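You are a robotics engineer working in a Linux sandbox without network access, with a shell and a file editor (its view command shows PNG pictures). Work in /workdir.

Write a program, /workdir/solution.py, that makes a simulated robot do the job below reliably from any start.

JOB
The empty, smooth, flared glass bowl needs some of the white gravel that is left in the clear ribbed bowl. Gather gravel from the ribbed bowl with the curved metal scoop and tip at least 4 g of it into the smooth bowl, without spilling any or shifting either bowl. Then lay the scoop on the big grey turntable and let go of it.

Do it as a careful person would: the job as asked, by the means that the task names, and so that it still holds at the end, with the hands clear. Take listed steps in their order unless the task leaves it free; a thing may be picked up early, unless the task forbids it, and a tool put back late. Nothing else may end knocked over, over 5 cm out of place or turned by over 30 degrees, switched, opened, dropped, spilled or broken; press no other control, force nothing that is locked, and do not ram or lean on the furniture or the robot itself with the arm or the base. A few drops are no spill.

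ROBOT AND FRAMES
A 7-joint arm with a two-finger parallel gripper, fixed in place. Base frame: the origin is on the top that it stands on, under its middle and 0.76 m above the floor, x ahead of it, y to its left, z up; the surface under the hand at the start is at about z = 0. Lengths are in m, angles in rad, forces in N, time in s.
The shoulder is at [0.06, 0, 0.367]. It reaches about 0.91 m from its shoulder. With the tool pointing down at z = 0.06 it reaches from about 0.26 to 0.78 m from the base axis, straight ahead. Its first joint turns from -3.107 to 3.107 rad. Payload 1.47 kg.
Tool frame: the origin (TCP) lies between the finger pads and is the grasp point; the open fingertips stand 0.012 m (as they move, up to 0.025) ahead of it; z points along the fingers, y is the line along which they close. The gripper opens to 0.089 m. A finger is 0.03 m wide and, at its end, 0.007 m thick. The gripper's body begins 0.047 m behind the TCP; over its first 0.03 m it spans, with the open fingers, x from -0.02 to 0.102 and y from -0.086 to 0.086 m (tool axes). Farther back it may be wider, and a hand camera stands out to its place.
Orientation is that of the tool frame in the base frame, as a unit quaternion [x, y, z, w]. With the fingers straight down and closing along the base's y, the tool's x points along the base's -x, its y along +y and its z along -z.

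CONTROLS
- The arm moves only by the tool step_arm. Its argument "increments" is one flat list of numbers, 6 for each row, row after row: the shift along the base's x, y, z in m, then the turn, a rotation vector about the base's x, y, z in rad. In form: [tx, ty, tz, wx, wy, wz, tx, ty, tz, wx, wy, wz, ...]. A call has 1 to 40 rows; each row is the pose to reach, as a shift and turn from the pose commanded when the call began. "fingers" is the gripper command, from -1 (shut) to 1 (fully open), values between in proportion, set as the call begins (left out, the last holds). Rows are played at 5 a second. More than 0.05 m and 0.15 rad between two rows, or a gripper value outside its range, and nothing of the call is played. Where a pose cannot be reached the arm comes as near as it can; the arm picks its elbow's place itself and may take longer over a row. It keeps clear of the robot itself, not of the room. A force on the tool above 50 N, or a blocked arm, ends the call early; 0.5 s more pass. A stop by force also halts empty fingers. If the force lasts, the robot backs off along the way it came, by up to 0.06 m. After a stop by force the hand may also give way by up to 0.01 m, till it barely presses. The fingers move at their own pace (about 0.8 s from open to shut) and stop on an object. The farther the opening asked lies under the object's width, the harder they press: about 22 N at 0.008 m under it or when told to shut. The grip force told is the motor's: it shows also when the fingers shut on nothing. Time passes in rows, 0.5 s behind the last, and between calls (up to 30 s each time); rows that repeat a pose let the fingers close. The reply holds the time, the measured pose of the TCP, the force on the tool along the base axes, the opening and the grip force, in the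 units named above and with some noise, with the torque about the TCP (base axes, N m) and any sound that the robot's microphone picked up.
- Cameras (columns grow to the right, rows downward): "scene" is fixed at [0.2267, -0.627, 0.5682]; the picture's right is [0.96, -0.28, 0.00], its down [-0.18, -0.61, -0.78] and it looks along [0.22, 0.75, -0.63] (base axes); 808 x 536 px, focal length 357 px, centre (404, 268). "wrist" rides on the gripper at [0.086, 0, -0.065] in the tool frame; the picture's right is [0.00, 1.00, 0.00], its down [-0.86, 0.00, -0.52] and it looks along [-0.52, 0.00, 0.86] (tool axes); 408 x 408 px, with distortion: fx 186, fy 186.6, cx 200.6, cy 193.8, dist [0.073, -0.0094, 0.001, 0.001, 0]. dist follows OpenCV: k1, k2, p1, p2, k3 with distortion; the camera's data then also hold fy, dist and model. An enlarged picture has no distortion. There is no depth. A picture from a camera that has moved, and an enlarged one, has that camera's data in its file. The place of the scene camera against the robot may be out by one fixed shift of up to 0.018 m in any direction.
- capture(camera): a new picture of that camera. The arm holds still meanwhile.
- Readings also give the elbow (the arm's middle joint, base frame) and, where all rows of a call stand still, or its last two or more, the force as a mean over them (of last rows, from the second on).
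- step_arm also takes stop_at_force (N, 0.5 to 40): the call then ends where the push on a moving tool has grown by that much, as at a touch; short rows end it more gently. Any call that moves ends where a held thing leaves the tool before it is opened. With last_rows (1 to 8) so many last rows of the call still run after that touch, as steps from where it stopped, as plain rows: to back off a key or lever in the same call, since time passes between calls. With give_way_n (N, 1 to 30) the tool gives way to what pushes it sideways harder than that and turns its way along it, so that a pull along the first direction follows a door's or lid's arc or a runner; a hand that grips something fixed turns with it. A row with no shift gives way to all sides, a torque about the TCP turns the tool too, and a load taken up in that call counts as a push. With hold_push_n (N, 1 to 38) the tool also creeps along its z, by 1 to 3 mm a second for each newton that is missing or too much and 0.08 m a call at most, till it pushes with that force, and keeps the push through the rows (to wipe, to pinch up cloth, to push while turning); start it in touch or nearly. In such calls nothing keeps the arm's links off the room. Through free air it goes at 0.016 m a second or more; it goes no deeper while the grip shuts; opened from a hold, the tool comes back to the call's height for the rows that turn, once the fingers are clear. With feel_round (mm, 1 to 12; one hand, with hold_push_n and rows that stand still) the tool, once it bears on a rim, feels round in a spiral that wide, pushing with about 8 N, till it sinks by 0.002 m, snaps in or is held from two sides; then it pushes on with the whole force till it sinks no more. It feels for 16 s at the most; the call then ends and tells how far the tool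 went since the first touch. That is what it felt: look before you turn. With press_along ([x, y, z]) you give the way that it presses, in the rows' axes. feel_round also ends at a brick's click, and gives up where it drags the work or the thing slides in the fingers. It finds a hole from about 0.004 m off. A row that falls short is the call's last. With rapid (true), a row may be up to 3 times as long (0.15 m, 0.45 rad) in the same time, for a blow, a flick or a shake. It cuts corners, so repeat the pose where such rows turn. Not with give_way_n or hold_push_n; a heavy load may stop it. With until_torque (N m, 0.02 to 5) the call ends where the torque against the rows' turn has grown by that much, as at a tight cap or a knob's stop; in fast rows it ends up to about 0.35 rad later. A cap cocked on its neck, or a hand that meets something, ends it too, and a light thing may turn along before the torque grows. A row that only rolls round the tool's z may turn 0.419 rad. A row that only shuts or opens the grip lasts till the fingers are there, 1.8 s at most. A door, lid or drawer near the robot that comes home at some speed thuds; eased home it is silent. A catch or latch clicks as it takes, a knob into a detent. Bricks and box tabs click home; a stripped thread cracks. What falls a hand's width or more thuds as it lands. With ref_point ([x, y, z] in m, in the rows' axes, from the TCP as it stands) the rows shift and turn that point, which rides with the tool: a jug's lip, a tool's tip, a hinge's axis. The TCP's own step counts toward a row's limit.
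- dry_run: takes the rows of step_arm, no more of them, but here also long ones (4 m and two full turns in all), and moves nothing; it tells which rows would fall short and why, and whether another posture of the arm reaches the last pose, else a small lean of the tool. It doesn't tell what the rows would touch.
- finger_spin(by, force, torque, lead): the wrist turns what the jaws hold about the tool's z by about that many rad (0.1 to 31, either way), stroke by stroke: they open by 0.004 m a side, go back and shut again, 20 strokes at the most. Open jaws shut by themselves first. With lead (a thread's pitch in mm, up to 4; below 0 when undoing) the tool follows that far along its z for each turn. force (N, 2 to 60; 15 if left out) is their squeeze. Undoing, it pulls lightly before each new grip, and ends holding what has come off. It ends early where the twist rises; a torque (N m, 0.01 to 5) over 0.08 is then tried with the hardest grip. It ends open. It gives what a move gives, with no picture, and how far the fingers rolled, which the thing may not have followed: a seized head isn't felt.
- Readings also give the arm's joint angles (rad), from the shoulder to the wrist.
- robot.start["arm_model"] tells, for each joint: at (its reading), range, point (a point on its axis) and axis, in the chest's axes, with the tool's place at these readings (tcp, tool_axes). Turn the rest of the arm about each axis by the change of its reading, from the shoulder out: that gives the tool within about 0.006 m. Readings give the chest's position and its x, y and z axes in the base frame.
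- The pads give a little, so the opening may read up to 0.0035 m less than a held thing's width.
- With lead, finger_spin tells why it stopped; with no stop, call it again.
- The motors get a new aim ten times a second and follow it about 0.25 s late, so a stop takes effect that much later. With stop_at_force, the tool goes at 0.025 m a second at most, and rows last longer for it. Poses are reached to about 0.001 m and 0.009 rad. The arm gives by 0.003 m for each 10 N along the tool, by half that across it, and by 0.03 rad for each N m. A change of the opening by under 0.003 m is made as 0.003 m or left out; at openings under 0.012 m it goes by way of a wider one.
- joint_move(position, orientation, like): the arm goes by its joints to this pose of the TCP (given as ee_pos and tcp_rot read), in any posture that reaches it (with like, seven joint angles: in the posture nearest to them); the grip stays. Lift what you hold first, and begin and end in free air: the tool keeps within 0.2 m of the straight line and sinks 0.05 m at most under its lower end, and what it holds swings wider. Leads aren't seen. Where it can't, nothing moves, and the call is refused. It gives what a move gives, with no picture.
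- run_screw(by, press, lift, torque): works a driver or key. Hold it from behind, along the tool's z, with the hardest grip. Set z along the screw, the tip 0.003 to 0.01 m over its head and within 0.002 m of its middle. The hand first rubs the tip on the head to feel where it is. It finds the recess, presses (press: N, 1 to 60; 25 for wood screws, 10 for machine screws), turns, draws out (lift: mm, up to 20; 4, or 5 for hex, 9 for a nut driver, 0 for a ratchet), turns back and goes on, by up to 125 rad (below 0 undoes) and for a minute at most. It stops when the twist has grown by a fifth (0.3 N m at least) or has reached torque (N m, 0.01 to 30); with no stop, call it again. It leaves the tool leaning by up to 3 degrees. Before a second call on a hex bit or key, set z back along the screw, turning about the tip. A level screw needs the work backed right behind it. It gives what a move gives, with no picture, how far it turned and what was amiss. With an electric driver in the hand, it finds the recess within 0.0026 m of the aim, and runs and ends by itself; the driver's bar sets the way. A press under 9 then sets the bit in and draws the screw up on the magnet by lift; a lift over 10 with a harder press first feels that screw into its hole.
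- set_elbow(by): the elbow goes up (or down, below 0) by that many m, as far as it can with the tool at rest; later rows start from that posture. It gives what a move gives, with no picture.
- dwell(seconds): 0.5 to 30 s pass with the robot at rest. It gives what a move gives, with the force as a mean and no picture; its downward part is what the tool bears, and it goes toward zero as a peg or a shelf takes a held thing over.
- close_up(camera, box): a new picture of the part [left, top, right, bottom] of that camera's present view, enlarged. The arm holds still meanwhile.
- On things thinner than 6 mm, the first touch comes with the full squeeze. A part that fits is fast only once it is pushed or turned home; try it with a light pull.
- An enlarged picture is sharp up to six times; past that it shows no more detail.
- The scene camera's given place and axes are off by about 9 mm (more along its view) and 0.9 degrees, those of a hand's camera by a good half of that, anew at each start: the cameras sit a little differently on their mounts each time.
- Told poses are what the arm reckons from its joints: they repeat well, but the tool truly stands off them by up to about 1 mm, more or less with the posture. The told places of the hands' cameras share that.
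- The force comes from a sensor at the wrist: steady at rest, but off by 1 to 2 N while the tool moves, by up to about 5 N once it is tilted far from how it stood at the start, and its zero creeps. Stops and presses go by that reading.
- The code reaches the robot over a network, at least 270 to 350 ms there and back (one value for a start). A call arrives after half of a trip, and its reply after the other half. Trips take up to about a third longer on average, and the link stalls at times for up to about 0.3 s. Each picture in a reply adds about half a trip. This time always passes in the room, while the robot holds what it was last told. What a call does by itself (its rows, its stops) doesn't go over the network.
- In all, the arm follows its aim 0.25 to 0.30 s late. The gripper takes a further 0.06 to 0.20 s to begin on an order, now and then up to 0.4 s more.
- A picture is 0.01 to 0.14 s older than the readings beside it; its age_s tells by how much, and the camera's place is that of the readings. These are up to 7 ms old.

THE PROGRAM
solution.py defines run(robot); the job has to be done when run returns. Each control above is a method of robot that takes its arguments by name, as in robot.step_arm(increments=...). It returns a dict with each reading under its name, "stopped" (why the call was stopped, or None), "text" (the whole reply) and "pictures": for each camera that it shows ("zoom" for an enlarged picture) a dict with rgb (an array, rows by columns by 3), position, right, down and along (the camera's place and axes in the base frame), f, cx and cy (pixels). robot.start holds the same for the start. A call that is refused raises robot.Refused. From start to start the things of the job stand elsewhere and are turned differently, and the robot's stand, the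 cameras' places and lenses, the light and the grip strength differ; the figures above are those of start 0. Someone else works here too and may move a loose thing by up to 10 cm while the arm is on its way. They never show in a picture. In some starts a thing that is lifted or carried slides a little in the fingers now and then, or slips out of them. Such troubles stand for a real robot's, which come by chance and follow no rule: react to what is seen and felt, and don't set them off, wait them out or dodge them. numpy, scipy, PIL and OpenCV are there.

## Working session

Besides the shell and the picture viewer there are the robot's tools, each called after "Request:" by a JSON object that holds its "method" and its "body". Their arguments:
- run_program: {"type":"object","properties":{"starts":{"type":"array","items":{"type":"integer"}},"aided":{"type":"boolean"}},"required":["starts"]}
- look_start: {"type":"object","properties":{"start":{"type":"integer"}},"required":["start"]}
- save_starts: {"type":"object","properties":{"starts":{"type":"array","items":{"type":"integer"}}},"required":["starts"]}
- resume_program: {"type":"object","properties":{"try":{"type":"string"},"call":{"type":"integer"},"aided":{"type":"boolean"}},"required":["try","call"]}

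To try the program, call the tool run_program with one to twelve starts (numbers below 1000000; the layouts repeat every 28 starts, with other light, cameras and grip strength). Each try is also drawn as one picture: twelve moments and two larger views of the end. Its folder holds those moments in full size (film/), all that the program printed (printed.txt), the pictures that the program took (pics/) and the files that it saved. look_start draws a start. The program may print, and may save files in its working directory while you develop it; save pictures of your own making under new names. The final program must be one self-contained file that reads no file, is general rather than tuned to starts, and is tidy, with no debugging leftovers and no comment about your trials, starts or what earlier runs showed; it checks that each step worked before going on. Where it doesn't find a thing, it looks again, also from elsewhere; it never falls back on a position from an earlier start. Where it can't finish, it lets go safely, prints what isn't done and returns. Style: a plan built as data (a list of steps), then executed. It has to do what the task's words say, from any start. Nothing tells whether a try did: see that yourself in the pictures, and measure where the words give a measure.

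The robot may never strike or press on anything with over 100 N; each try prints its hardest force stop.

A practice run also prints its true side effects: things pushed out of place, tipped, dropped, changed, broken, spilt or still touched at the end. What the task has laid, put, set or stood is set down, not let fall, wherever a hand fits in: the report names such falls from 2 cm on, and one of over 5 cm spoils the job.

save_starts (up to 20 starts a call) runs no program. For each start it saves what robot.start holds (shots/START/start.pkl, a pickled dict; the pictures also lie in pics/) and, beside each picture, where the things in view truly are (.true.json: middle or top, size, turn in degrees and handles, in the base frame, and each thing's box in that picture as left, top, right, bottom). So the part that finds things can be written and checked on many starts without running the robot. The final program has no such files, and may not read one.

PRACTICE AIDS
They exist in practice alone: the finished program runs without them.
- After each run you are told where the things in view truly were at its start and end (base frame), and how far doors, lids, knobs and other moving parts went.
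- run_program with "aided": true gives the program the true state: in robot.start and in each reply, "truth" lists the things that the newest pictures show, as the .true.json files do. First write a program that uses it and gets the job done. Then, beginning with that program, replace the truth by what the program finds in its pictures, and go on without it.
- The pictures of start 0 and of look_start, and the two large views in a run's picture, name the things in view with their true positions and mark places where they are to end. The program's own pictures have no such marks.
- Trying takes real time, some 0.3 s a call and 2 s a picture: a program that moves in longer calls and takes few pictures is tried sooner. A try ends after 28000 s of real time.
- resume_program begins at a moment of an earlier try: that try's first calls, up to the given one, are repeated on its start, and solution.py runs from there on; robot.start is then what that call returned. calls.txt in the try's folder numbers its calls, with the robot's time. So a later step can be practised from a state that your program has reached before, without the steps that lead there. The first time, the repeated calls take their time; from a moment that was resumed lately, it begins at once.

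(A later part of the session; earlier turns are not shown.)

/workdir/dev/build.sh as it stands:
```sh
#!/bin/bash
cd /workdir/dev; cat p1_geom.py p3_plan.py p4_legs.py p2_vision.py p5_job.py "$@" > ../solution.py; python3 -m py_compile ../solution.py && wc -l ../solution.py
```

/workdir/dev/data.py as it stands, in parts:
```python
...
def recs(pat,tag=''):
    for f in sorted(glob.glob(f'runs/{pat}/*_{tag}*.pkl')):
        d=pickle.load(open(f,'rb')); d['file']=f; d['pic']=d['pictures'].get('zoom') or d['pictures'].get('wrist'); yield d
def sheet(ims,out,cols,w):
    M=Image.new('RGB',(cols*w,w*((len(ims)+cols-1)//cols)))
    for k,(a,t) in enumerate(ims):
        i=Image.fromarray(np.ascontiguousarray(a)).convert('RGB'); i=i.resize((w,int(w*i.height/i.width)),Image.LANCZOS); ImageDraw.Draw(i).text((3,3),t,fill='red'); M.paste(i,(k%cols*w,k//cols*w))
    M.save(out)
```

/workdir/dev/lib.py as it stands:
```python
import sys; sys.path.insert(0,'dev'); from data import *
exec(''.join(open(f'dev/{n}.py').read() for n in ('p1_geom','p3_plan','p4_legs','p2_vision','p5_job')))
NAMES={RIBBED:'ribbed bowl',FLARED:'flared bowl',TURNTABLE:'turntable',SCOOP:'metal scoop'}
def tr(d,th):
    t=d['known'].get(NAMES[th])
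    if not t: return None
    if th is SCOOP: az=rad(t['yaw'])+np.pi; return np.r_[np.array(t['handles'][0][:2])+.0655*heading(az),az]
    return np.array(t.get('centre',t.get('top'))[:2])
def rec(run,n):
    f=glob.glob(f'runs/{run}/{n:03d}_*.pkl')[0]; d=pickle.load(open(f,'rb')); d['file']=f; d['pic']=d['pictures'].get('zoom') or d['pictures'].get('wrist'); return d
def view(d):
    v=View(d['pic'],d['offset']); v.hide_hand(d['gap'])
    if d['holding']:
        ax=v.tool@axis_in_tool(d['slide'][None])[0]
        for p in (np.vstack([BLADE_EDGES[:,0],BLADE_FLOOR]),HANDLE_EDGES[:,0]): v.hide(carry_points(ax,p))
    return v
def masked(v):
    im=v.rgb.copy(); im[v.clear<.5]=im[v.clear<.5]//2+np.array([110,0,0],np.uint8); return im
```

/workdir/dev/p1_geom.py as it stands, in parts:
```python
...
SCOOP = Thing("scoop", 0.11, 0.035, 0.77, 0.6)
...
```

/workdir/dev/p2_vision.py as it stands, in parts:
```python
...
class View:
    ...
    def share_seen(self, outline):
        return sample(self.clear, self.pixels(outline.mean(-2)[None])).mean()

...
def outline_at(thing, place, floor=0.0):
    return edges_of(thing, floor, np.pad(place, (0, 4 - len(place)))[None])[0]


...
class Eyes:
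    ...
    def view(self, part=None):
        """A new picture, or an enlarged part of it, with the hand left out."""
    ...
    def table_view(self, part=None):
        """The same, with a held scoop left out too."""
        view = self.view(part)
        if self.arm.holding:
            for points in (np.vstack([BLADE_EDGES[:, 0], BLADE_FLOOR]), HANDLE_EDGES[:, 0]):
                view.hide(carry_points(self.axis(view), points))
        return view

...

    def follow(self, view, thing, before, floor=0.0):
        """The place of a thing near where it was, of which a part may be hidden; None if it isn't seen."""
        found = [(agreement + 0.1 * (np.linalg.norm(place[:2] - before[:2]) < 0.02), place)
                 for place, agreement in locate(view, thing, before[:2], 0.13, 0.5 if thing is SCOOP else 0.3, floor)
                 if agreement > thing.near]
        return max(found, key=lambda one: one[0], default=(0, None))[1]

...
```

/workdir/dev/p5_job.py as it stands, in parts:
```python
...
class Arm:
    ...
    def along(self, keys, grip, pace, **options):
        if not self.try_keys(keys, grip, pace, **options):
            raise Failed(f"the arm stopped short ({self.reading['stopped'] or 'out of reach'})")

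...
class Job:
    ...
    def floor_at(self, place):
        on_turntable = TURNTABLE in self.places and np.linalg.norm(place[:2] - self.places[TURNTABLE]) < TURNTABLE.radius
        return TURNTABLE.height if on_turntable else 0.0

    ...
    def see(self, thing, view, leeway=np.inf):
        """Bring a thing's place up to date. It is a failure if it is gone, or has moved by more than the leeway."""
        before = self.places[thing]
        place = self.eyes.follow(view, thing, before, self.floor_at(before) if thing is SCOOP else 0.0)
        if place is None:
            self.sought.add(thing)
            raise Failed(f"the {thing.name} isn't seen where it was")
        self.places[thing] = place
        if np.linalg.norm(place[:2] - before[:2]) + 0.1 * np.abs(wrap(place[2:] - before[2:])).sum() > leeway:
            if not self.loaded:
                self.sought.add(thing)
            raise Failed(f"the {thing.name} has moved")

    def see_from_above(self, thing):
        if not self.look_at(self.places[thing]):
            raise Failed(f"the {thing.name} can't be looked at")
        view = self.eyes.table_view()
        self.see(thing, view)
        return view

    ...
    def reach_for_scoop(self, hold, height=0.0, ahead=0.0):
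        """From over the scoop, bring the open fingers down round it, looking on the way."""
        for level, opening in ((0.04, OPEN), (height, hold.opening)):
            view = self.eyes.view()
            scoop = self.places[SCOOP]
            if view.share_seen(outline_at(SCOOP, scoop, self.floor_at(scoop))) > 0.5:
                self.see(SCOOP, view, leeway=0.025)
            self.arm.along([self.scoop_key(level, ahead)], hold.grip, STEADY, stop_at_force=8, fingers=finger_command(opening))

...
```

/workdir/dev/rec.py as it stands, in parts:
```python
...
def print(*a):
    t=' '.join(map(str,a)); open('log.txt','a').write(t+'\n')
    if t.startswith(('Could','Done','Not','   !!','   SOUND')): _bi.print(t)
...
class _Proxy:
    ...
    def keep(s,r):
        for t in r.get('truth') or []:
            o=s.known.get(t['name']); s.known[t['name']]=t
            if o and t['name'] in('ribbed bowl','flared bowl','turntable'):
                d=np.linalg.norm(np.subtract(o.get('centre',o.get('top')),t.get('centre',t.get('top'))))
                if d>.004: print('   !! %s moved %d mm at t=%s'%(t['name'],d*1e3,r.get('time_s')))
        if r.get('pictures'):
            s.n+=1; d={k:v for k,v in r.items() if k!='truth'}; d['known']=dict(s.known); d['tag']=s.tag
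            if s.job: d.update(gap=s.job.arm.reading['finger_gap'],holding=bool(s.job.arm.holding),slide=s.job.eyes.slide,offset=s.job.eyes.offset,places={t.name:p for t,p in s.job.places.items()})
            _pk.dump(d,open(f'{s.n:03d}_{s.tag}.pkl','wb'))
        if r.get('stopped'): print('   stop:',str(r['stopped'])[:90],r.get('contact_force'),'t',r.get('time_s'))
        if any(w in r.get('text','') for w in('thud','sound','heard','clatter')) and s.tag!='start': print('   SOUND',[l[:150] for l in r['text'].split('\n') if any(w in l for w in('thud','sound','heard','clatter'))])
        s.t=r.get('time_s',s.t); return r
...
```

Request:
{"method": "run_program", "body": {"starts": [42,43,39,34], "aided": true}}

```text
start 42: the program ran to its end; ended at 170 s after 81 calls; force stops 0; side effects: none; picture: runs/017_start42/film.png
truly, at the start (base frame, m): metal scoop middle [0.621, 0.001, 0.021], turned 5.0 degrees; ribbed bowl middle [0.197, 0.343, 0.044], turned 95.0 degrees; flared bowl middle [0.468, 0.362, 0.047], turned -128.0 degrees; turntable top [0.842, 0.278, 0.027], turned 0.0 degrees; black spray paint can middle [0.27, 0.64, 0.114], turned 0.0 degrees; gold spray paint can middle [0.39, 0.71, 0.114], turned 40.0 degrees
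truly, at the end (base frame, m): metal scoop middle [0.842, 0.272, 0.047], turned -135.0 degrees; ribbed bowl middle [0.197, 0.343, 0.044], turned 95.0 degrees; flared bowl middle [0.468, 0.362, 0.047], turned -128.0 degrees; turntable top [0.842, 0.278, 0.027], turned -1.0 degrees; turntable plate middle [0.842, 0.278, 0.022], turned to -1.1 degrees (shut 0.0, open 360.0); loaded glue stick middle [0.716, 0.532, 0.092], slid to 0.03 (shut 0.0, open 0.1); glue gun middle [0.697, 0.513, 0.031], turned 45.0 degrees; glue gun trigger middle [0.699, 0.515, 0.038], turned to -0.0 degrees (shut 0.0, open 18.0); round wooden plaque middle [1.05, 0.2, 0.006], turned 20.0 degrees; wire stand middle [0.679, 0.494, 0.015], turned to -0.0 degrees (shut 0.0, open 60.0); outlet switch middle [1.11, 0.322, 0.039], turned to 14.0 degrees (shut -14.0, open 14.0); sheet of paper middle [0.64, 0.489, 0.003], its own corners [[0.518, 0.452, 0.016], [0.622, 0.361, 0.001], [0.765, 0.523, 0.001], [0.662, 0.613, 0.018]], 100% lying open; glue gun plug middle [1.11, 0.4, 0.041], turned 0.0 degrees
truly, parts that move: black can trigger turns from 0 (shut) to 17 (open) degrees: -0 at the start, -0 to -0 on the way, -0 at the end; gold can trigger turns from 0 (shut) to 17 (open) degrees: -0 at the start, -0 to -0 on the way, -0 at the end; loaded glue stick slides from 0 (shut) to 100 (open) mm: 30 at the start, 30 to 30 on the way, 30 at the end; glue gun trigger turns from 0 (shut) to 18 (open) degrees: -0 at the start, -0 to -0 on the way, -0 at the end; wire stand turns from 0 (shut) to 60 (open) degrees: -0 at the start, -0 to -0 on the way, -0 at the end; turntable plate turns from 0 (shut) to 360 (open) degrees: 0 at the start, -1.2 to 0 on the way, -1.1 at the end; outlet switch turns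 from -14 (shut) to 14 (open) degrees: 14 at the start, 14 to 14 on the way, 14 at the end
Done: at least 13 g of gravel show in the smooth bowl, and the scoop lies on the turntable.

start 43: the program ran to its end; ended at 137 s after 68 calls; force stops 0; side effects: none; picture: runs/017_start43/film.png
truly, at the start (base frame, m): metal scoop middle [0.485, 0.051, 0.021], turned -66.0 degrees; ribbed bowl middle [0.173, 0.322, 0.044], turned 14.0 degrees; flared bowl middle [0.46, 0.29, 0.047], turned 0.0 degrees; turntable top [0.792, 0.278, 0.027], turned 0.0 degrees; loaded glue stick middle [0.666, 0.532, 0.092], slid to 0.03 (shut 0.0, open 0.1); sheet of paper middle [0.59, 0.489, 0.003], its own corners [[0.468, 0.452, 0.016], [0.572, 0.361, 0.001], [0.715, 0.523, 0.001], [0.612, 0.613, 0.018]], 100% lying open; glue gun middle [0.647, 0.513, 0.031], turned 45.0 degrees; wire stand middle [0.629, 0.494, 0.015], turned to -0.0 degrees (shut 0.0, open 60.0); glue gun trigger middle [0.649, 0.515, 0.038], turned to -0.0 degrees (shut 0.0, open 18.0); gold can trigger middle [0.316, 0.69, 0.201], turned to -0.0 degrees (shut 0.0, open 17.0); black can trigger middle [0.189, 0.64, 0.201], turned to -0.0 degrees (shut 0.0, open 17.0); black spray paint can middle [0.22, 0.64, 0.114], turned 0.0 degrees
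truly, at the end (base frame, m): metal scoop middle [0.787, 0.278, 0.047], turned -120.0 degrees; ribbed bowl middle [0.173, 0.322, 0.044], turned 14.0 degrees; flared bowl middle [0.46, 0.29, 0.047], turned 0.0 degrees; turntable top [0.792, 0.278, 0.027], turned -2.0 degrees; turntable plate middle [0.792, 0.278, 0.022], turned to -1.5 degrees (shut 0.0, open 360.0); loaded glue stick middle [0.666, 0.532, 0.092], slid to 0.03 (shut 0.0, open 0.1); round wooden plaque middle [1.0, 0.2, 0.006], turned 20.0 degrees; glue gun middle [0.647, 0.513, 0.031], turned 45.0 degrees; glue gun trigger middle [0.649, 0.515, 0.038], turned to -0.0 degrees (shut 0.0, open 18.0); outlet switch middle [1.06, 0.322, 0.039], turned to 14.0 degrees (shut -14.0, open 14.0); wire stand middle [0.629, 0.494, 0.015], turned to -0.0 degrees (shut 0.0, open 60.0); glue gun plug middle [1.06, 0.4, 0.041], turned 0.0 degrees; sheet of paper middle [0.59, 0.489, 0.003], its own corners [[0.468, 0.452, 0.016], [0.572, 0.361, 0.001], [0.715, 0.523, 0.001], [0.612, 0.613, 0.018]], 100% lying open
truly, parts that move: loaded glue stick slides from 0 (shut) to 100 (open) mm: 30 at the start, 30 to 30 on the way, 30 at the end; wire stand turns from 0 (shut) to 60 (open) degrees: -0 at the start, -0 to -0 on the way, -0 at the end; glue gun trigger turns from 0 (shut) to 18 (open) degrees: -0 at the start, -0 to -0 on the way, -0 at the end; gold can trigger turns from 0 (shut) to 17 (open) degrees: -0 at the start, -0 to -0 on the way, -0 at the end; black can trigger turns from 0 (shut) to 17 (open) degrees: -0 at the start, -0 to -0 on the way, -0 at the end; turntable plate turns from 0 (shut) to 360 (open) degrees: 0 at the start, -2.2 to 0 on the way, -1.5 at the end; outlet switch turns from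 -14 (shut) to 14 (open) degrees: 14 at the start, 14 to 14 on the way, 14 at the end
Done: at least 11 g of gravel show in the smooth bowl, and the scoop lies on the turntable.

start 39: the program ran to its end; ended at 163 s after 80 calls; force stops 0; side effects: none; picture: runs/017_start39/film.png
truly, at the start (base frame, m): metal scoop middle [0.318, -0.006, 0.021], turned 134.0 degrees; ribbed bowl middle [0.852, -0.288, 0.044], turned 180.0 degrees; flared bowl middle [0.619, -0.272, 0.047], turned -108.0 degrees; turntable top [0.308, -0.278, 0.027], turned 180.0 degrees; glue gun plug middle [0.04, -0.4, 0.041], turned 180.0 degrees; outlet switch middle [0.039, -0.322, 0.039], turned to 14.0 degrees (shut -14.0, open 14.0); turntable plate middle [0.308, -0.278, 0.022], turned to 0.0 degrees (shut 0.0, open 360.0); desk fan vanes middle [-0.105, -0.564, 0.265], turned to 0.0 degrees (shut 0.0, open 180.0); round wooden plaque middle [0.1, -0.2, 0.006], turned -160.0 degrees; glue gun cord middle [0.223, -0.553, 0.011]; loaded glue stick middle [0.434, -0.532, 0.092], slid to 0.03 (shut 0.0, open 0.1); sanding block middle [-0.035, -0.195, 0.015], turned -105.0 degrees; desk fan speed dial middle [-0.082, -0.548, 0.047], turned to 0.0 degrees (shut 0.0, open 120.0); glue gun middle [0.453, -0.513, 0.031], turned -135.0 degrees; glue gun trigger middle [0.451, -0.515, 0.038], turned to -0.0 degrees (shut 0.0, open 18.0); desk fan middle [-0.139, -0.588, 0.2], turned 125.0 degrees
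truly, at the end (base frame, m): metal scoop middle [0.309, -0.278, 0.047], turned 30.0 degrees; ribbed bowl middle [0.852, -0.288, 0.044], turned -180.0 degrees; flared bowl middle [0.619, -0.272, 0.047], turned -108.0 degrees; turntable top [0.308, -0.278, 0.027], turned -180.0 degrees; turntable plate middle [0.308, -0.278, 0.022], turned to 0.2 degrees (shut 0.0, open 360.0); loaded glue stick middle [0.434, -0.532, 0.092], slid to 0.03 (shut 0.0, open 0.1); glue gun middle [0.453, -0.513, 0.031], turned -135.0 degrees; glue gun trigger middle [0.451, -0.515, 0.038], turned to -0.0 degrees (shut 0.0, open 18.0); wire stand middle [0.471, -0.495, 0.015], turned to -0.0 degrees (shut 0.0, open 60.0); sheet of paper middle [0.51, -0.489, 0.003], its own corners [[0.631, -0.452, 0.016], [0.528, -0.361, 0.001], [0.385, -0.523, 0.001], [0.488, -0.613, 0.018]], 100% lying open; round wooden plaque middle [0.1, -0.2, 0.006], turned -160.0 degrees; outlet switch middle [0.039, -0.322, 0.039], turned to 14.0 degrees (shut -14.0, open 14.0); glue gun cord middle [0.223, -0.553, 0.011]; glue gun plug middle [0.04, -0.4, 0.041], turned 180.0 degrees
truly, parts that move: outlet switch turns from -14 (shut) to 14 (open) degrees: 14 at the start, 14 to 14 on the way, 14 at the end; turntable plate turns from 0 (shut) to 360 (open) degrees: 0 at the start, -0.1 to 0.2 on the way, 0.2 at the end; desk fan vanes turns from 0 (shut) to 180 (open) degrees: 0 at the start, 0 to 0 on the way, 0 at the end; loaded glue stick slides from 0 (shut) to 100 (open) mm: 30 at the start, 30 to 30 on the way, 30 at the end; desk fan speed dial turns from 0 (shut) to 120 (open) degrees: 0 at the start, 0 to 0 on the way, 0 at the end; glue gun trigger turns from 0 (shut) to 18 (open) degrees: -0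 at the start, -0 to -0 on the way, -0 at the end; wire stand turns from 0 (shut) to 60 (open) degrees: -0 at the start, -0 to -0 on the way, -0 at the end
Done: at least 17 g of gravel show in the smooth bowl, and the scoop lies on the turntable.

start 34: the program ran to its end; ended at 165 s after 80 calls; force stops 0; side effects: none; picture: runs/017_start34/film.png
truly, at the start (base frame, m): metal scoop middle [0.504, -0.462, 0.021], turned -108.0 degrees; ribbed bowl middle [0.347, 0.038, 0.044], turned -167.0 degrees; flared bowl middle [0.569, -0.155, 0.047], turned 15.0 degrees; turntable top [0.757, -0.363, 0.027], turned -45.0 degrees; black spray paint can middle [0.608, 0.297, 0.114], turned -45.0 degrees; gold can trigger middle [0.712, 0.265, 0.201], turned to -0.0 degrees (shut 0.0, open 17.0); gold spray paint can middle [0.742, 0.262, 0.114], turned -5.0 degrees; sheet of paper middle [0.763, -0.072, 0.003], its own corners [[0.651, -0.011, 0.016], [0.66, -0.149, 0.001], [0.875, -0.135, 0.001], [0.866, 0.001, 0.018]], 100% lying open; large wooden ball middle [0.829, 0.143, 0.017], turned -45.0 degrees; wire stand middle [0.794, -0.095, 0.015], turned to -0.0 degrees (shut 0.0, open 60.0); small clay pot middle [0.576, 0.421, 0.04], turned -45.0 degrees; loaded glue stick middle [0.847, -0.094, 0.092], slid to 0.03 (shut 0.0, open 0.1); glue gun middle [0.82, -0.095, 0.031], turned 0.0 degrees; large wooden ball middle [0.848, 0.121, 0.017], turned -179.0 degrees; glue gun trigger middle [0.823, -0.095, 0.038], turned to -0.0 degrees (shut 0.0, open 18.0); large wooden ball middle [0.853, 0.159, 0.017], turned -22.0 degrees
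truly, at the end (base frame, m): metal scoop middle [0.759, -0.367, 0.047], turned -164.0 degrees; ribbed bowl middle [0.347, 0.038, 0.044], turned -167.0 degrees; flared bowl middle [0.569, -0.155, 0.047], turned 15.0 degrees; turntable top [0.757, -0.363, 0.027], turned -46.0 degrees; turntable plate middle [0.757, -0.363, 0.022], turned to -1.5 degrees (shut 0.0, open 360.0); loaded glue stick middle [0.847, -0.094, 0.092], slid to 0.03 (shut 0.0, open 0.1); round wooden plaque middle [0.849, -0.565, 0.006], turned -25.0 degrees; glue gun middle [0.82, -0.095, 0.031], turned 0.0 degrees; glue gun trigger middle [0.823, -0.095, 0.038], turned to -0.0 degrees (shut 0.0, open 18.0); wire stand middle [0.794, -0.095, 0.015], turned to -0.0 degrees (shut 0.0, open 60.0); outlet switch middle [0.978, -0.522, 0.039], turned to 14.0 degrees (shut -14.0, open 14.0); glue gun plug middle [1.033, -0.466, 0.041], turned -45.0 degrees; sheet of paper middle [0.763, -0.072, 0.003], its own corners [[0.651, -0.011, 0.016], [0.66, -0.149, 0.001], [0.875, -0.135, 0.001], [0.866, 0.001, 0.018]], 100% lying open
truly, parts that move: gold can trigger turns from 0 (shut) to 17 (open) degrees: -0 at the start, -0 to -0 on the way, -0 at the end; wire stand turns from 0 (shut) to 60 (open) degrees: -0 at the start, -0 to -0 on the way, -0 at the end; loaded glue stick slides from 0 (shut) to 100 (open) mm: 30 at the start, 30 to 30 on the way, 30 at the end; glue gun trigger turns from 0 (shut) to 18 (open) degrees: -0 at the start, -0 to -0 on the way, -0 at the end; black can trigger turns from 0 (shut) to 17 (open) degrees: -0 at the start, -0 to -0 on the way, -0 at the end; turntable plate turns from 0 (shut) to 360 (open) degrees: 0 at the start, -3.5 to 0 on the way, -1.5 at the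 end; outlet switch turns from -14 (shut) to 14 (open) degrees: 14 at the start, 14 to 14 on the way, 14 at the end
Done: at least 27 g of gravel show in the smooth bowl, and the scoop lies on the turntable.
```

```bash
cd /workdir; cat > dev/lg.sh <<'E'
#!/bin/bash
# compact log: skip the survey's details
for r in "$@"; do echo "== $r"; awk '/^findthings/{s=1;print;next} /^[a-z]/{s=0} !s' runs/$r/log.txt | sed -E 's/^ +//; s/\] \[[^]]*\] \[[^]]*\]$/]/' | tr '\n' '|' | sed 's/|\([a-z]* t=\)/\n\1/g'; echo; done
E
chmod +x dev/lg.sh; dev/lg.sh 017_start42 017_start43 017_start39 017_start34; cat > /tmp/a.py <<'E'
import sys; sys.path.insert(0,'dev')
from lib import *
ims=[]
for r in ('017_start42','017_start39'):
    ims+=[(d['pic']['rgb'],d['file'][14:]) for d in recs(r) if d['tag'] in('gather','tip','measure','layscoop','checkscoop')]
sheet(ims,'/tmp/s1.png',7,280)
E
python3 /tmp/a.py
```

```text
== 017_start42
findthings t=0.0
presentscoop t=22.9|#9 scoop r0.13 [2/1 a0.84 v1.00]|#10 scoop r0.13 [2/1 a0.76 v0.69]|close [2] 0.0221
takescoop t=56.7|#11 scoop r0.13 [1/0 a0.83 v1.00]|#12 scoop r0.13 [1/0 a0.85 v1.00]|close [] 0.0216|#13 slide [  0.5  -0.2  -0.4   1.9 -14.6] a0.92 gap 0.0216|study_blade -> 0
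gather t=84.8|route ease 0.90 [[150.0, 68.0, 0.0], [130.0, -4.0, 0.0], [136.0, 45.0, 0.0]]|#14 slide [  1.7   0.   -0.2   1.8 -14.4] a0.86 gap 0.0221|study_blade -> 0|#15 ribbed r0.13 [5 a0.85 v0.37 gnan]|route ease 0.95 [[150.0, 68.0, 0.0], [130.0, -4.0, 0.0], [135.0, 45.0, 0.0]]|#16 ribbed r0.13 [4 a0.94 v0.42 g0.130]|#17 slide [  1.3  -0.   -0.3   1.7 -14.3] a0.79 gap 0.0221|study_blade -> 5
tip t=114.8|route ease 1.00 [[129.0, -4.0, 0.0], [135.0, 45.0, 0.0]]|#18 slide [  1.3  -0.4  -0.4   1.9 -14.7] a0.80 gap 0.0221|study_blade -> 5|#19 smooth r0.13 [3 a0.80 v0.32]|route ease 0.99 [[135.0, 45.0, 0.0]]|#21 slide [  0.8  -0.6  -0.6   2.  -14.8] a0.91 gap 0.0221|study_blade -> 0
measure t=141.8|#22 smooth r0.13 [2 a0.97 v0.42]|count_pebbles -> 15
layscoop t=145.4|#24 turnta r0.13 [4 a0.79 v0.42 g0.003] [94 a0.18 v0.64 g0.004]|#25 slide [  2.8   0.4  -0.1   1.4 -14. ] a0.82 gap 0.0221|study_blade -> 0|stop: stopped in row 10: the force on the tool changed by as much as was asked; the commanded po [0.6, -1.7, -0.4] t 160.4
checkscoop t=165.7|#26 scoop r0.13 [4/-2 a0.72 v1.00]|Done: at least 13 g of gravel show in the smooth bowl, and the scoop lies on the turntable.
end t= 169.5|
== 017_start43
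findthings t=0.0
presentscoop t=23.1
takescoop t=23.1|#9 scoop r0.13 [1/0 a0.89 v1.00]|#10 scoop r0.13 [1/0 a0.89 v1.00]|close [] 0.0216|#11 slide [  0.8  -0.3  -0.    1.7 -13.2] a0.97 gap 0.0216|study_blade -> 0
gather t=50.8|route ease 1.28 [[150.0, 68.0, 0.0], [130.0, -4.0, 0.0], [136.0, 45.0, 0.0]]|#12 slide [ 1.9  0.   1.5  0.5 -7. ] a0.81 gap 0.0212|study_blade -> 0|#13 ribbed r0.13 [4 a0.86 v0.35 gnan]|route ease 1.00 [[149.0, 68.0, 0.0], [129.0, -4.0, 0.0], [135.0, 45.0, 0.0]]|#14 ribbed r0.13 [4 a0.93 v0.40 g0.152]|#15 slide [ 0.   0.6  1.9  0.2 -6.6] a0.73 gap 0.0212|study_blade -> 5
tip t=81.1|route ease 1.00 [[129.0, -4.0, 0.0], [135.0, 45.0, 0.0]]|#16 slide [-0.1  0.   2.5  0.1 -4.4] a0.85 gap 0.0212|study_blade -> 4|#17 smooth r0.13 [4 a0.66 v0.25]|route ease 1.00 [[135.0, 45.0, 0.0]]|#19 slide [-0.3  0.2  2.3  0.1 -4.8] a0.88 gap 0.0212|study_blade -> 0
measure t=107.9|#20 smooth r0.13 [4 a0.97 v0.44]|count_pebbles -> 13
layscoop t=111.5|#22 turnta r0.13 [2 a0.75 v0.43 g0.004]|#23 slide [-1.3  0.4  4.9 -0.4 -2. ] a0.83 gap 0.0204|study_blade -> 0|stop: stopped in row 10: the force on the tool changed by as much as was asked; the commanded po [0.4, -1.9, -0.2] t 127.8
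checkscoop t=133.1|#24 scoop r0.13 [1/0 a0.74 v1.00]|Done: at least 11 g of gravel show in the smooth bowl, and the scoop lies on the turntable.
end t= 136.3|
== 017_start39
findthings t=0.0
presentscoop t=16.7|#10 scoop r0.13 [0/0 a0.81 v1.00]|#11 scoop r0.13 [0/0 a0.75 v0.67]|close [2] 0.0221
takescoop t=49.5|#12 scoop r0.13 [1/0 a0.77 v1.00]|#13 scoop r0.13 [2/0 a0.85 v1.00]|close [] 0.0216|#14 slide [  0.1  -0.7  -0.7   2.  -15.4] a0.85 gap 0.0216|study_blade -> 0
gather t=74.8|route ease 0.99 [[-60.0, 42.0, -50.0], [-60.0, -4.0, 0.0], [-54.0, 23.0, 39.0]]|#15 slide [  0.5  -0.1  -0.5   1.8 -15.7] a0.93 gap 0.0216|study_blade -> 0|#16 ribbed r0.13 [6 a0.87 v0.38 gnan]|route ease 0.87 [[-60.0, 42.0, -50.0], [-100.0, -4.0, 0.0], [-106.0, 45.0, 0.0]]|#17 ribbed r0.13 [2 a0.94 v0.41 g0.172]|#18 slide [  0.6  -0.2  -0.3   1.9 -15.4] a0.83 gap 0.0216|study_blade -> 4
tip t=106.7|route ease 0.99 [[-60.0, -4.0, 0.0], [-54.0, 23.0, 39.0]]|#19 slide [  0.6  -0.1  -0.2   1.7 -15.5] a0.72 gap 0.0216|study_blade -> 3|#20 smooth r0.13 [5 a0.88 v0.32]|route ease 1.00 [[-54.0, 23.0, 39.0]]|#22 slide [  0.   -0.6  -0.4   2.  -15.3] a0.89 gap 0.0216|study_blade -> 0
measure t=133.4|#23 smooth r0.13 [2 a0.97 v0.41]|count_pebbles -> 20
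layscoop t=137.2|#25 turnta r0.13 [0 a0.66 v0.42 g0.003]|#26 slide [  2.   -0.1  -0.    1.7 -15.3] a0.81 gap 0.0216|study_blade -> 0|stop: stopped in row 11: the force on the tool changed by as much as was asked; the commanded po [0.0, -0.6, -1.5] t 155.6
checkscoop t=161.0|#27 scoop r0.13 [2/-3 a0.73 v1.00]|Done: at least 17 g of gravel show in the smooth bowl, and the scoop lies on the turntable.
end t= 162.6|
== 017_start34
findthings t=0.0
presentscoop t=19.6|#10 scoop r0.13 [2/0 a0.89 v0.63]|#11 scoop r0.13 [2/0 a0.82 v0.61]|close [1] 0.0215
takescoop t=53.1|#12 scoop r0.13 [2/0 a0.80 v1.00]|#13 scoop r0.13 [2/0 a0.85 v0.94]|close [] 0.0215|#14 slide [ -1.4  -1.3  -1.4   2.3 -15.8] a0.84 gap 0.0215|study_blade -> 0
gather t=75.0|route ease 0.98 [[90.0, 68.0, 0.0], [50.0, -4.0, 0.0], [44.0, 23.0, -39.0]]|#15 slide [ -0.8  -0.6  -1.3   1.9 -15.8] a0.87 gap 0.0215|study_blade -> 0|#16 ribbed r0.13 [2 a0.87 v0.40 gnan]|route ease 1.00 [[90.0, 55.0, 0.0], [30.0, -4.0, 0.0], [24.0, 23.0, -39.0]]|#17 ribbed r0.13 [2 a0.96 v0.40 g0.171]|#18 slide [ -1.1   0.1   1.    1.6 -15.4] a0.73 gap 0.0215|study_blade -> 6
tip t=105.3|route ease 1.00 [[50.0, -4.0, 0.0], [44.0, 23.0, -39.0]]|#19 slide [ -1.   -1.4   1.2   2.3 -14.9] a0.80 gap 0.0215|study_blade -> 8|#20 smooth r0.13 [1 a0.79 v0.37]|route ease 0.92 [[45.0, 23.0, -39.0]]|#22 slide [ -1.1  -1.6   1.2   2.5 -14.9] a0.86 gap 0.0215|study_blade -> 0
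measure t=132.0|#23 smooth r0.13 [4 a0.96 v0.44]|count_pebbles -> 32
layscoop t=136.2|#25 turnta r0.13 [4 a0.79 v0.44 g0.005]|#26 slide [  0.6  -0.5   1.3   1.9 -15.1] a0.87 gap 0.0215|study_blade -> 0|stop: stopped in row 11: the force on the tool changed by as much as was asked; the commanded po [-0.2, 0.2, -1.2] t 154.5
checkscoop t=160.7|#27 scoop r0.13 [3/0 a0.75 v1.00]|Done: at least 27 g of gravel show in the smooth bowl, and the scoop lies on the turntable.
end t= 164.1|
```

View /tmp/s1.png

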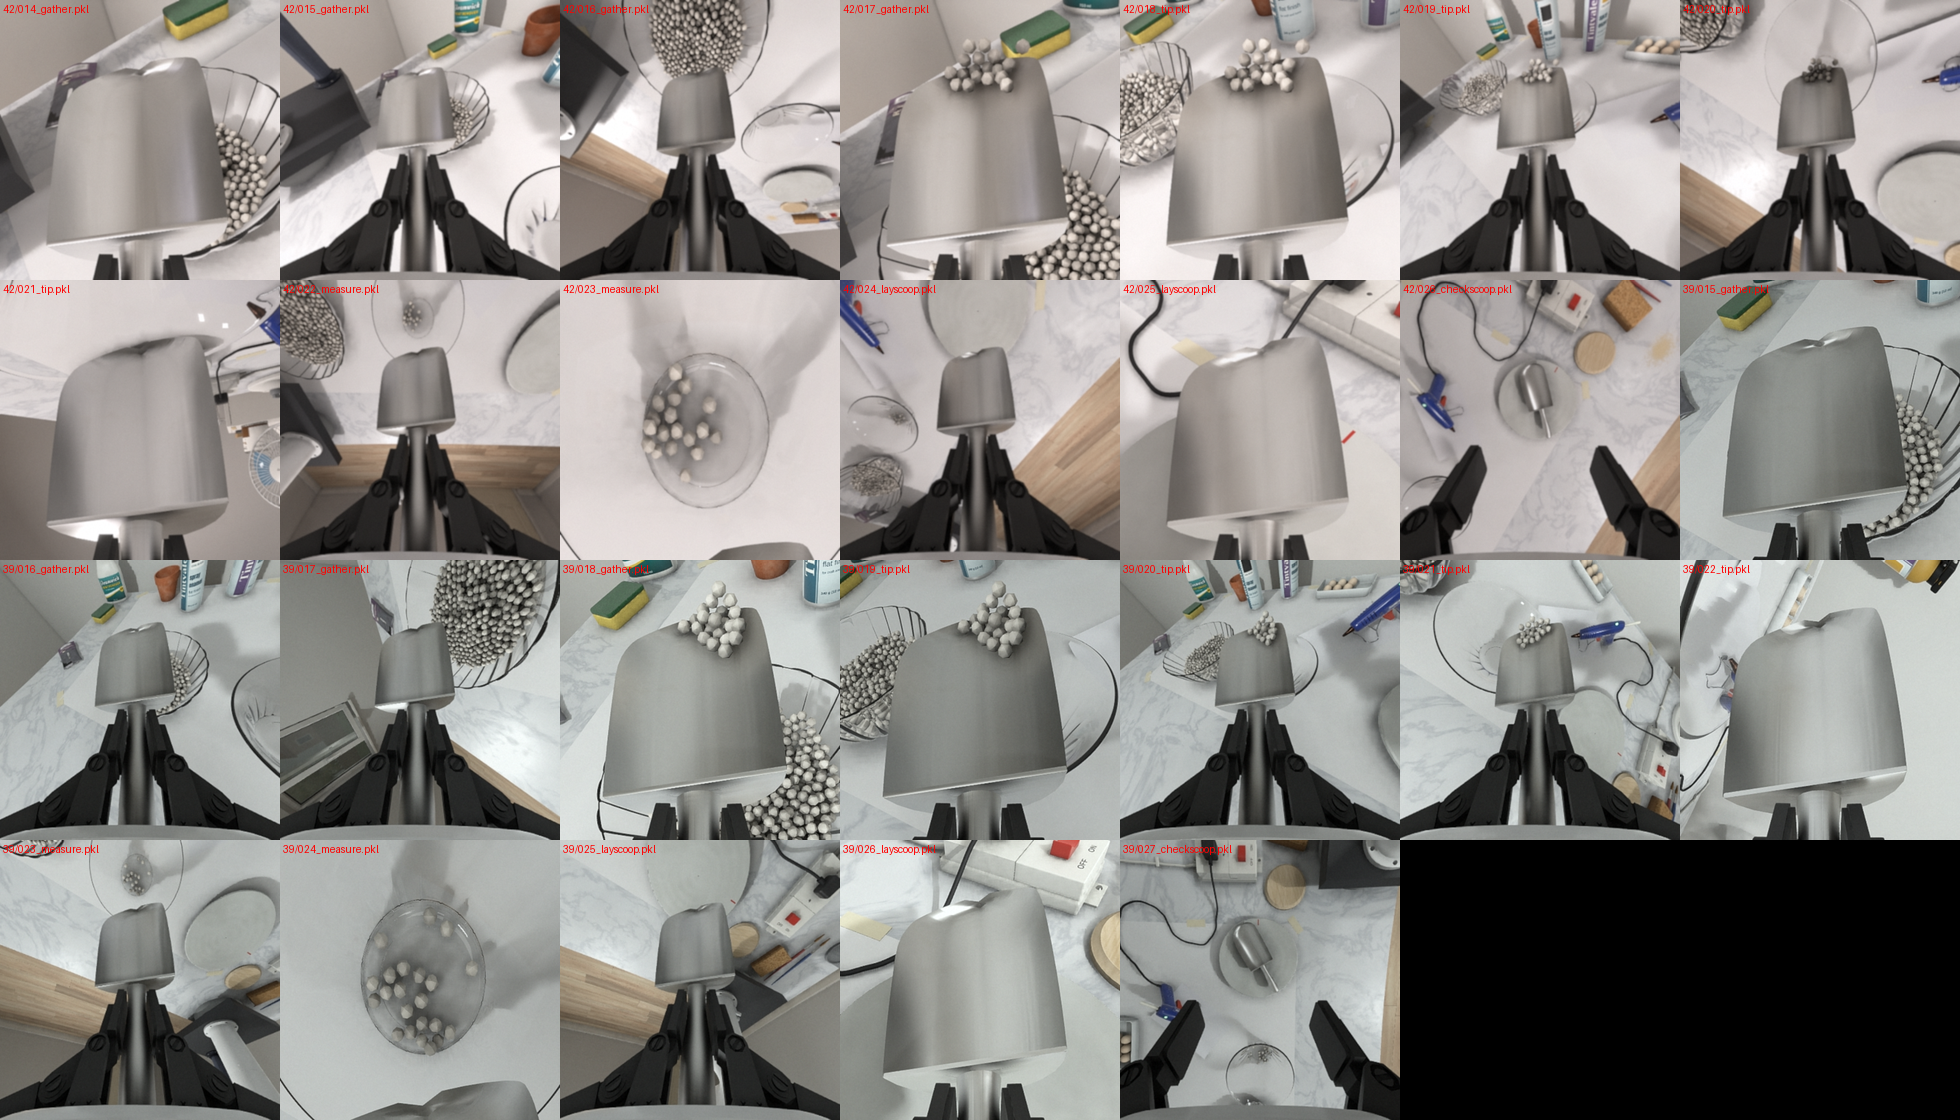

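```bash
cd /workdir; python3 - <<'E'
s=open('dev/p5_job.py').read()
s=s.replace("        self.eyes.table_view()\n        self.arm.along(keys[2:4]","        self.see(bowl, self.eyes.table_view(), leeway=0.015)\n        self.arm.along(keys[2:4]")
s=s.replace('''        before = self.places[thing]
        place = self.eyes.follow(view, thing, before, self.floor_at(before) if thing is SCOOP else 0.0)
''','''        before = self.places[thing]
        floor, least = (self.floor_at(before), 0.5) if thing is SCOOP else (0.0, 0.25)
        if view.share_seen(outline_at(thing, before, floor)) < least:
            return
        place = self.eyes.follow(view, thing, before, least, floor)
''')
s=s.replace('''            view = self.eyes.view()
            scoop = self.places[SCOOP]
            if view.share_seen(outline_at(SCOOP, scoop, self.floor_at(scoop))) > 0.5:
                self.see(SCOOP, view, leeway=0.025)
''','''            self.see(SCOOP, self.eyes.view(), leeway=0.025)
''')
open('dev/p5_job.py','w').write(s)
s=open('dev/p2_vision.py').read()
s=s.replace("def follow(self, view, thing, before, floor=0.0):","def follow(self, view, thing, before, least, floor):").replace("0.13, 0.5 if thing is SCOOP else 0.3, floor)","0.13, least, floor)")
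open('dev/p2_vision.py','w').write(s)
s=open('dev/rec.py').read()
s=s.replace("print('   stop:',str(r['stopped'])[:90],r.get('contact_force'),'t',r.get('time_s'))","print('   stop:',str(r['stopped'])[11:50],r.get('contact_force'),'z',r['ee_pos'][2],'scoopz',s.known.get('metal scoop',{}).get('centre',[0]*3)[2],'t',r.get('time_s'))")
open('dev/rec.py','w').write(s)
E
dev/build.sh rec.py
```

```text
1365 ../solution.py
```

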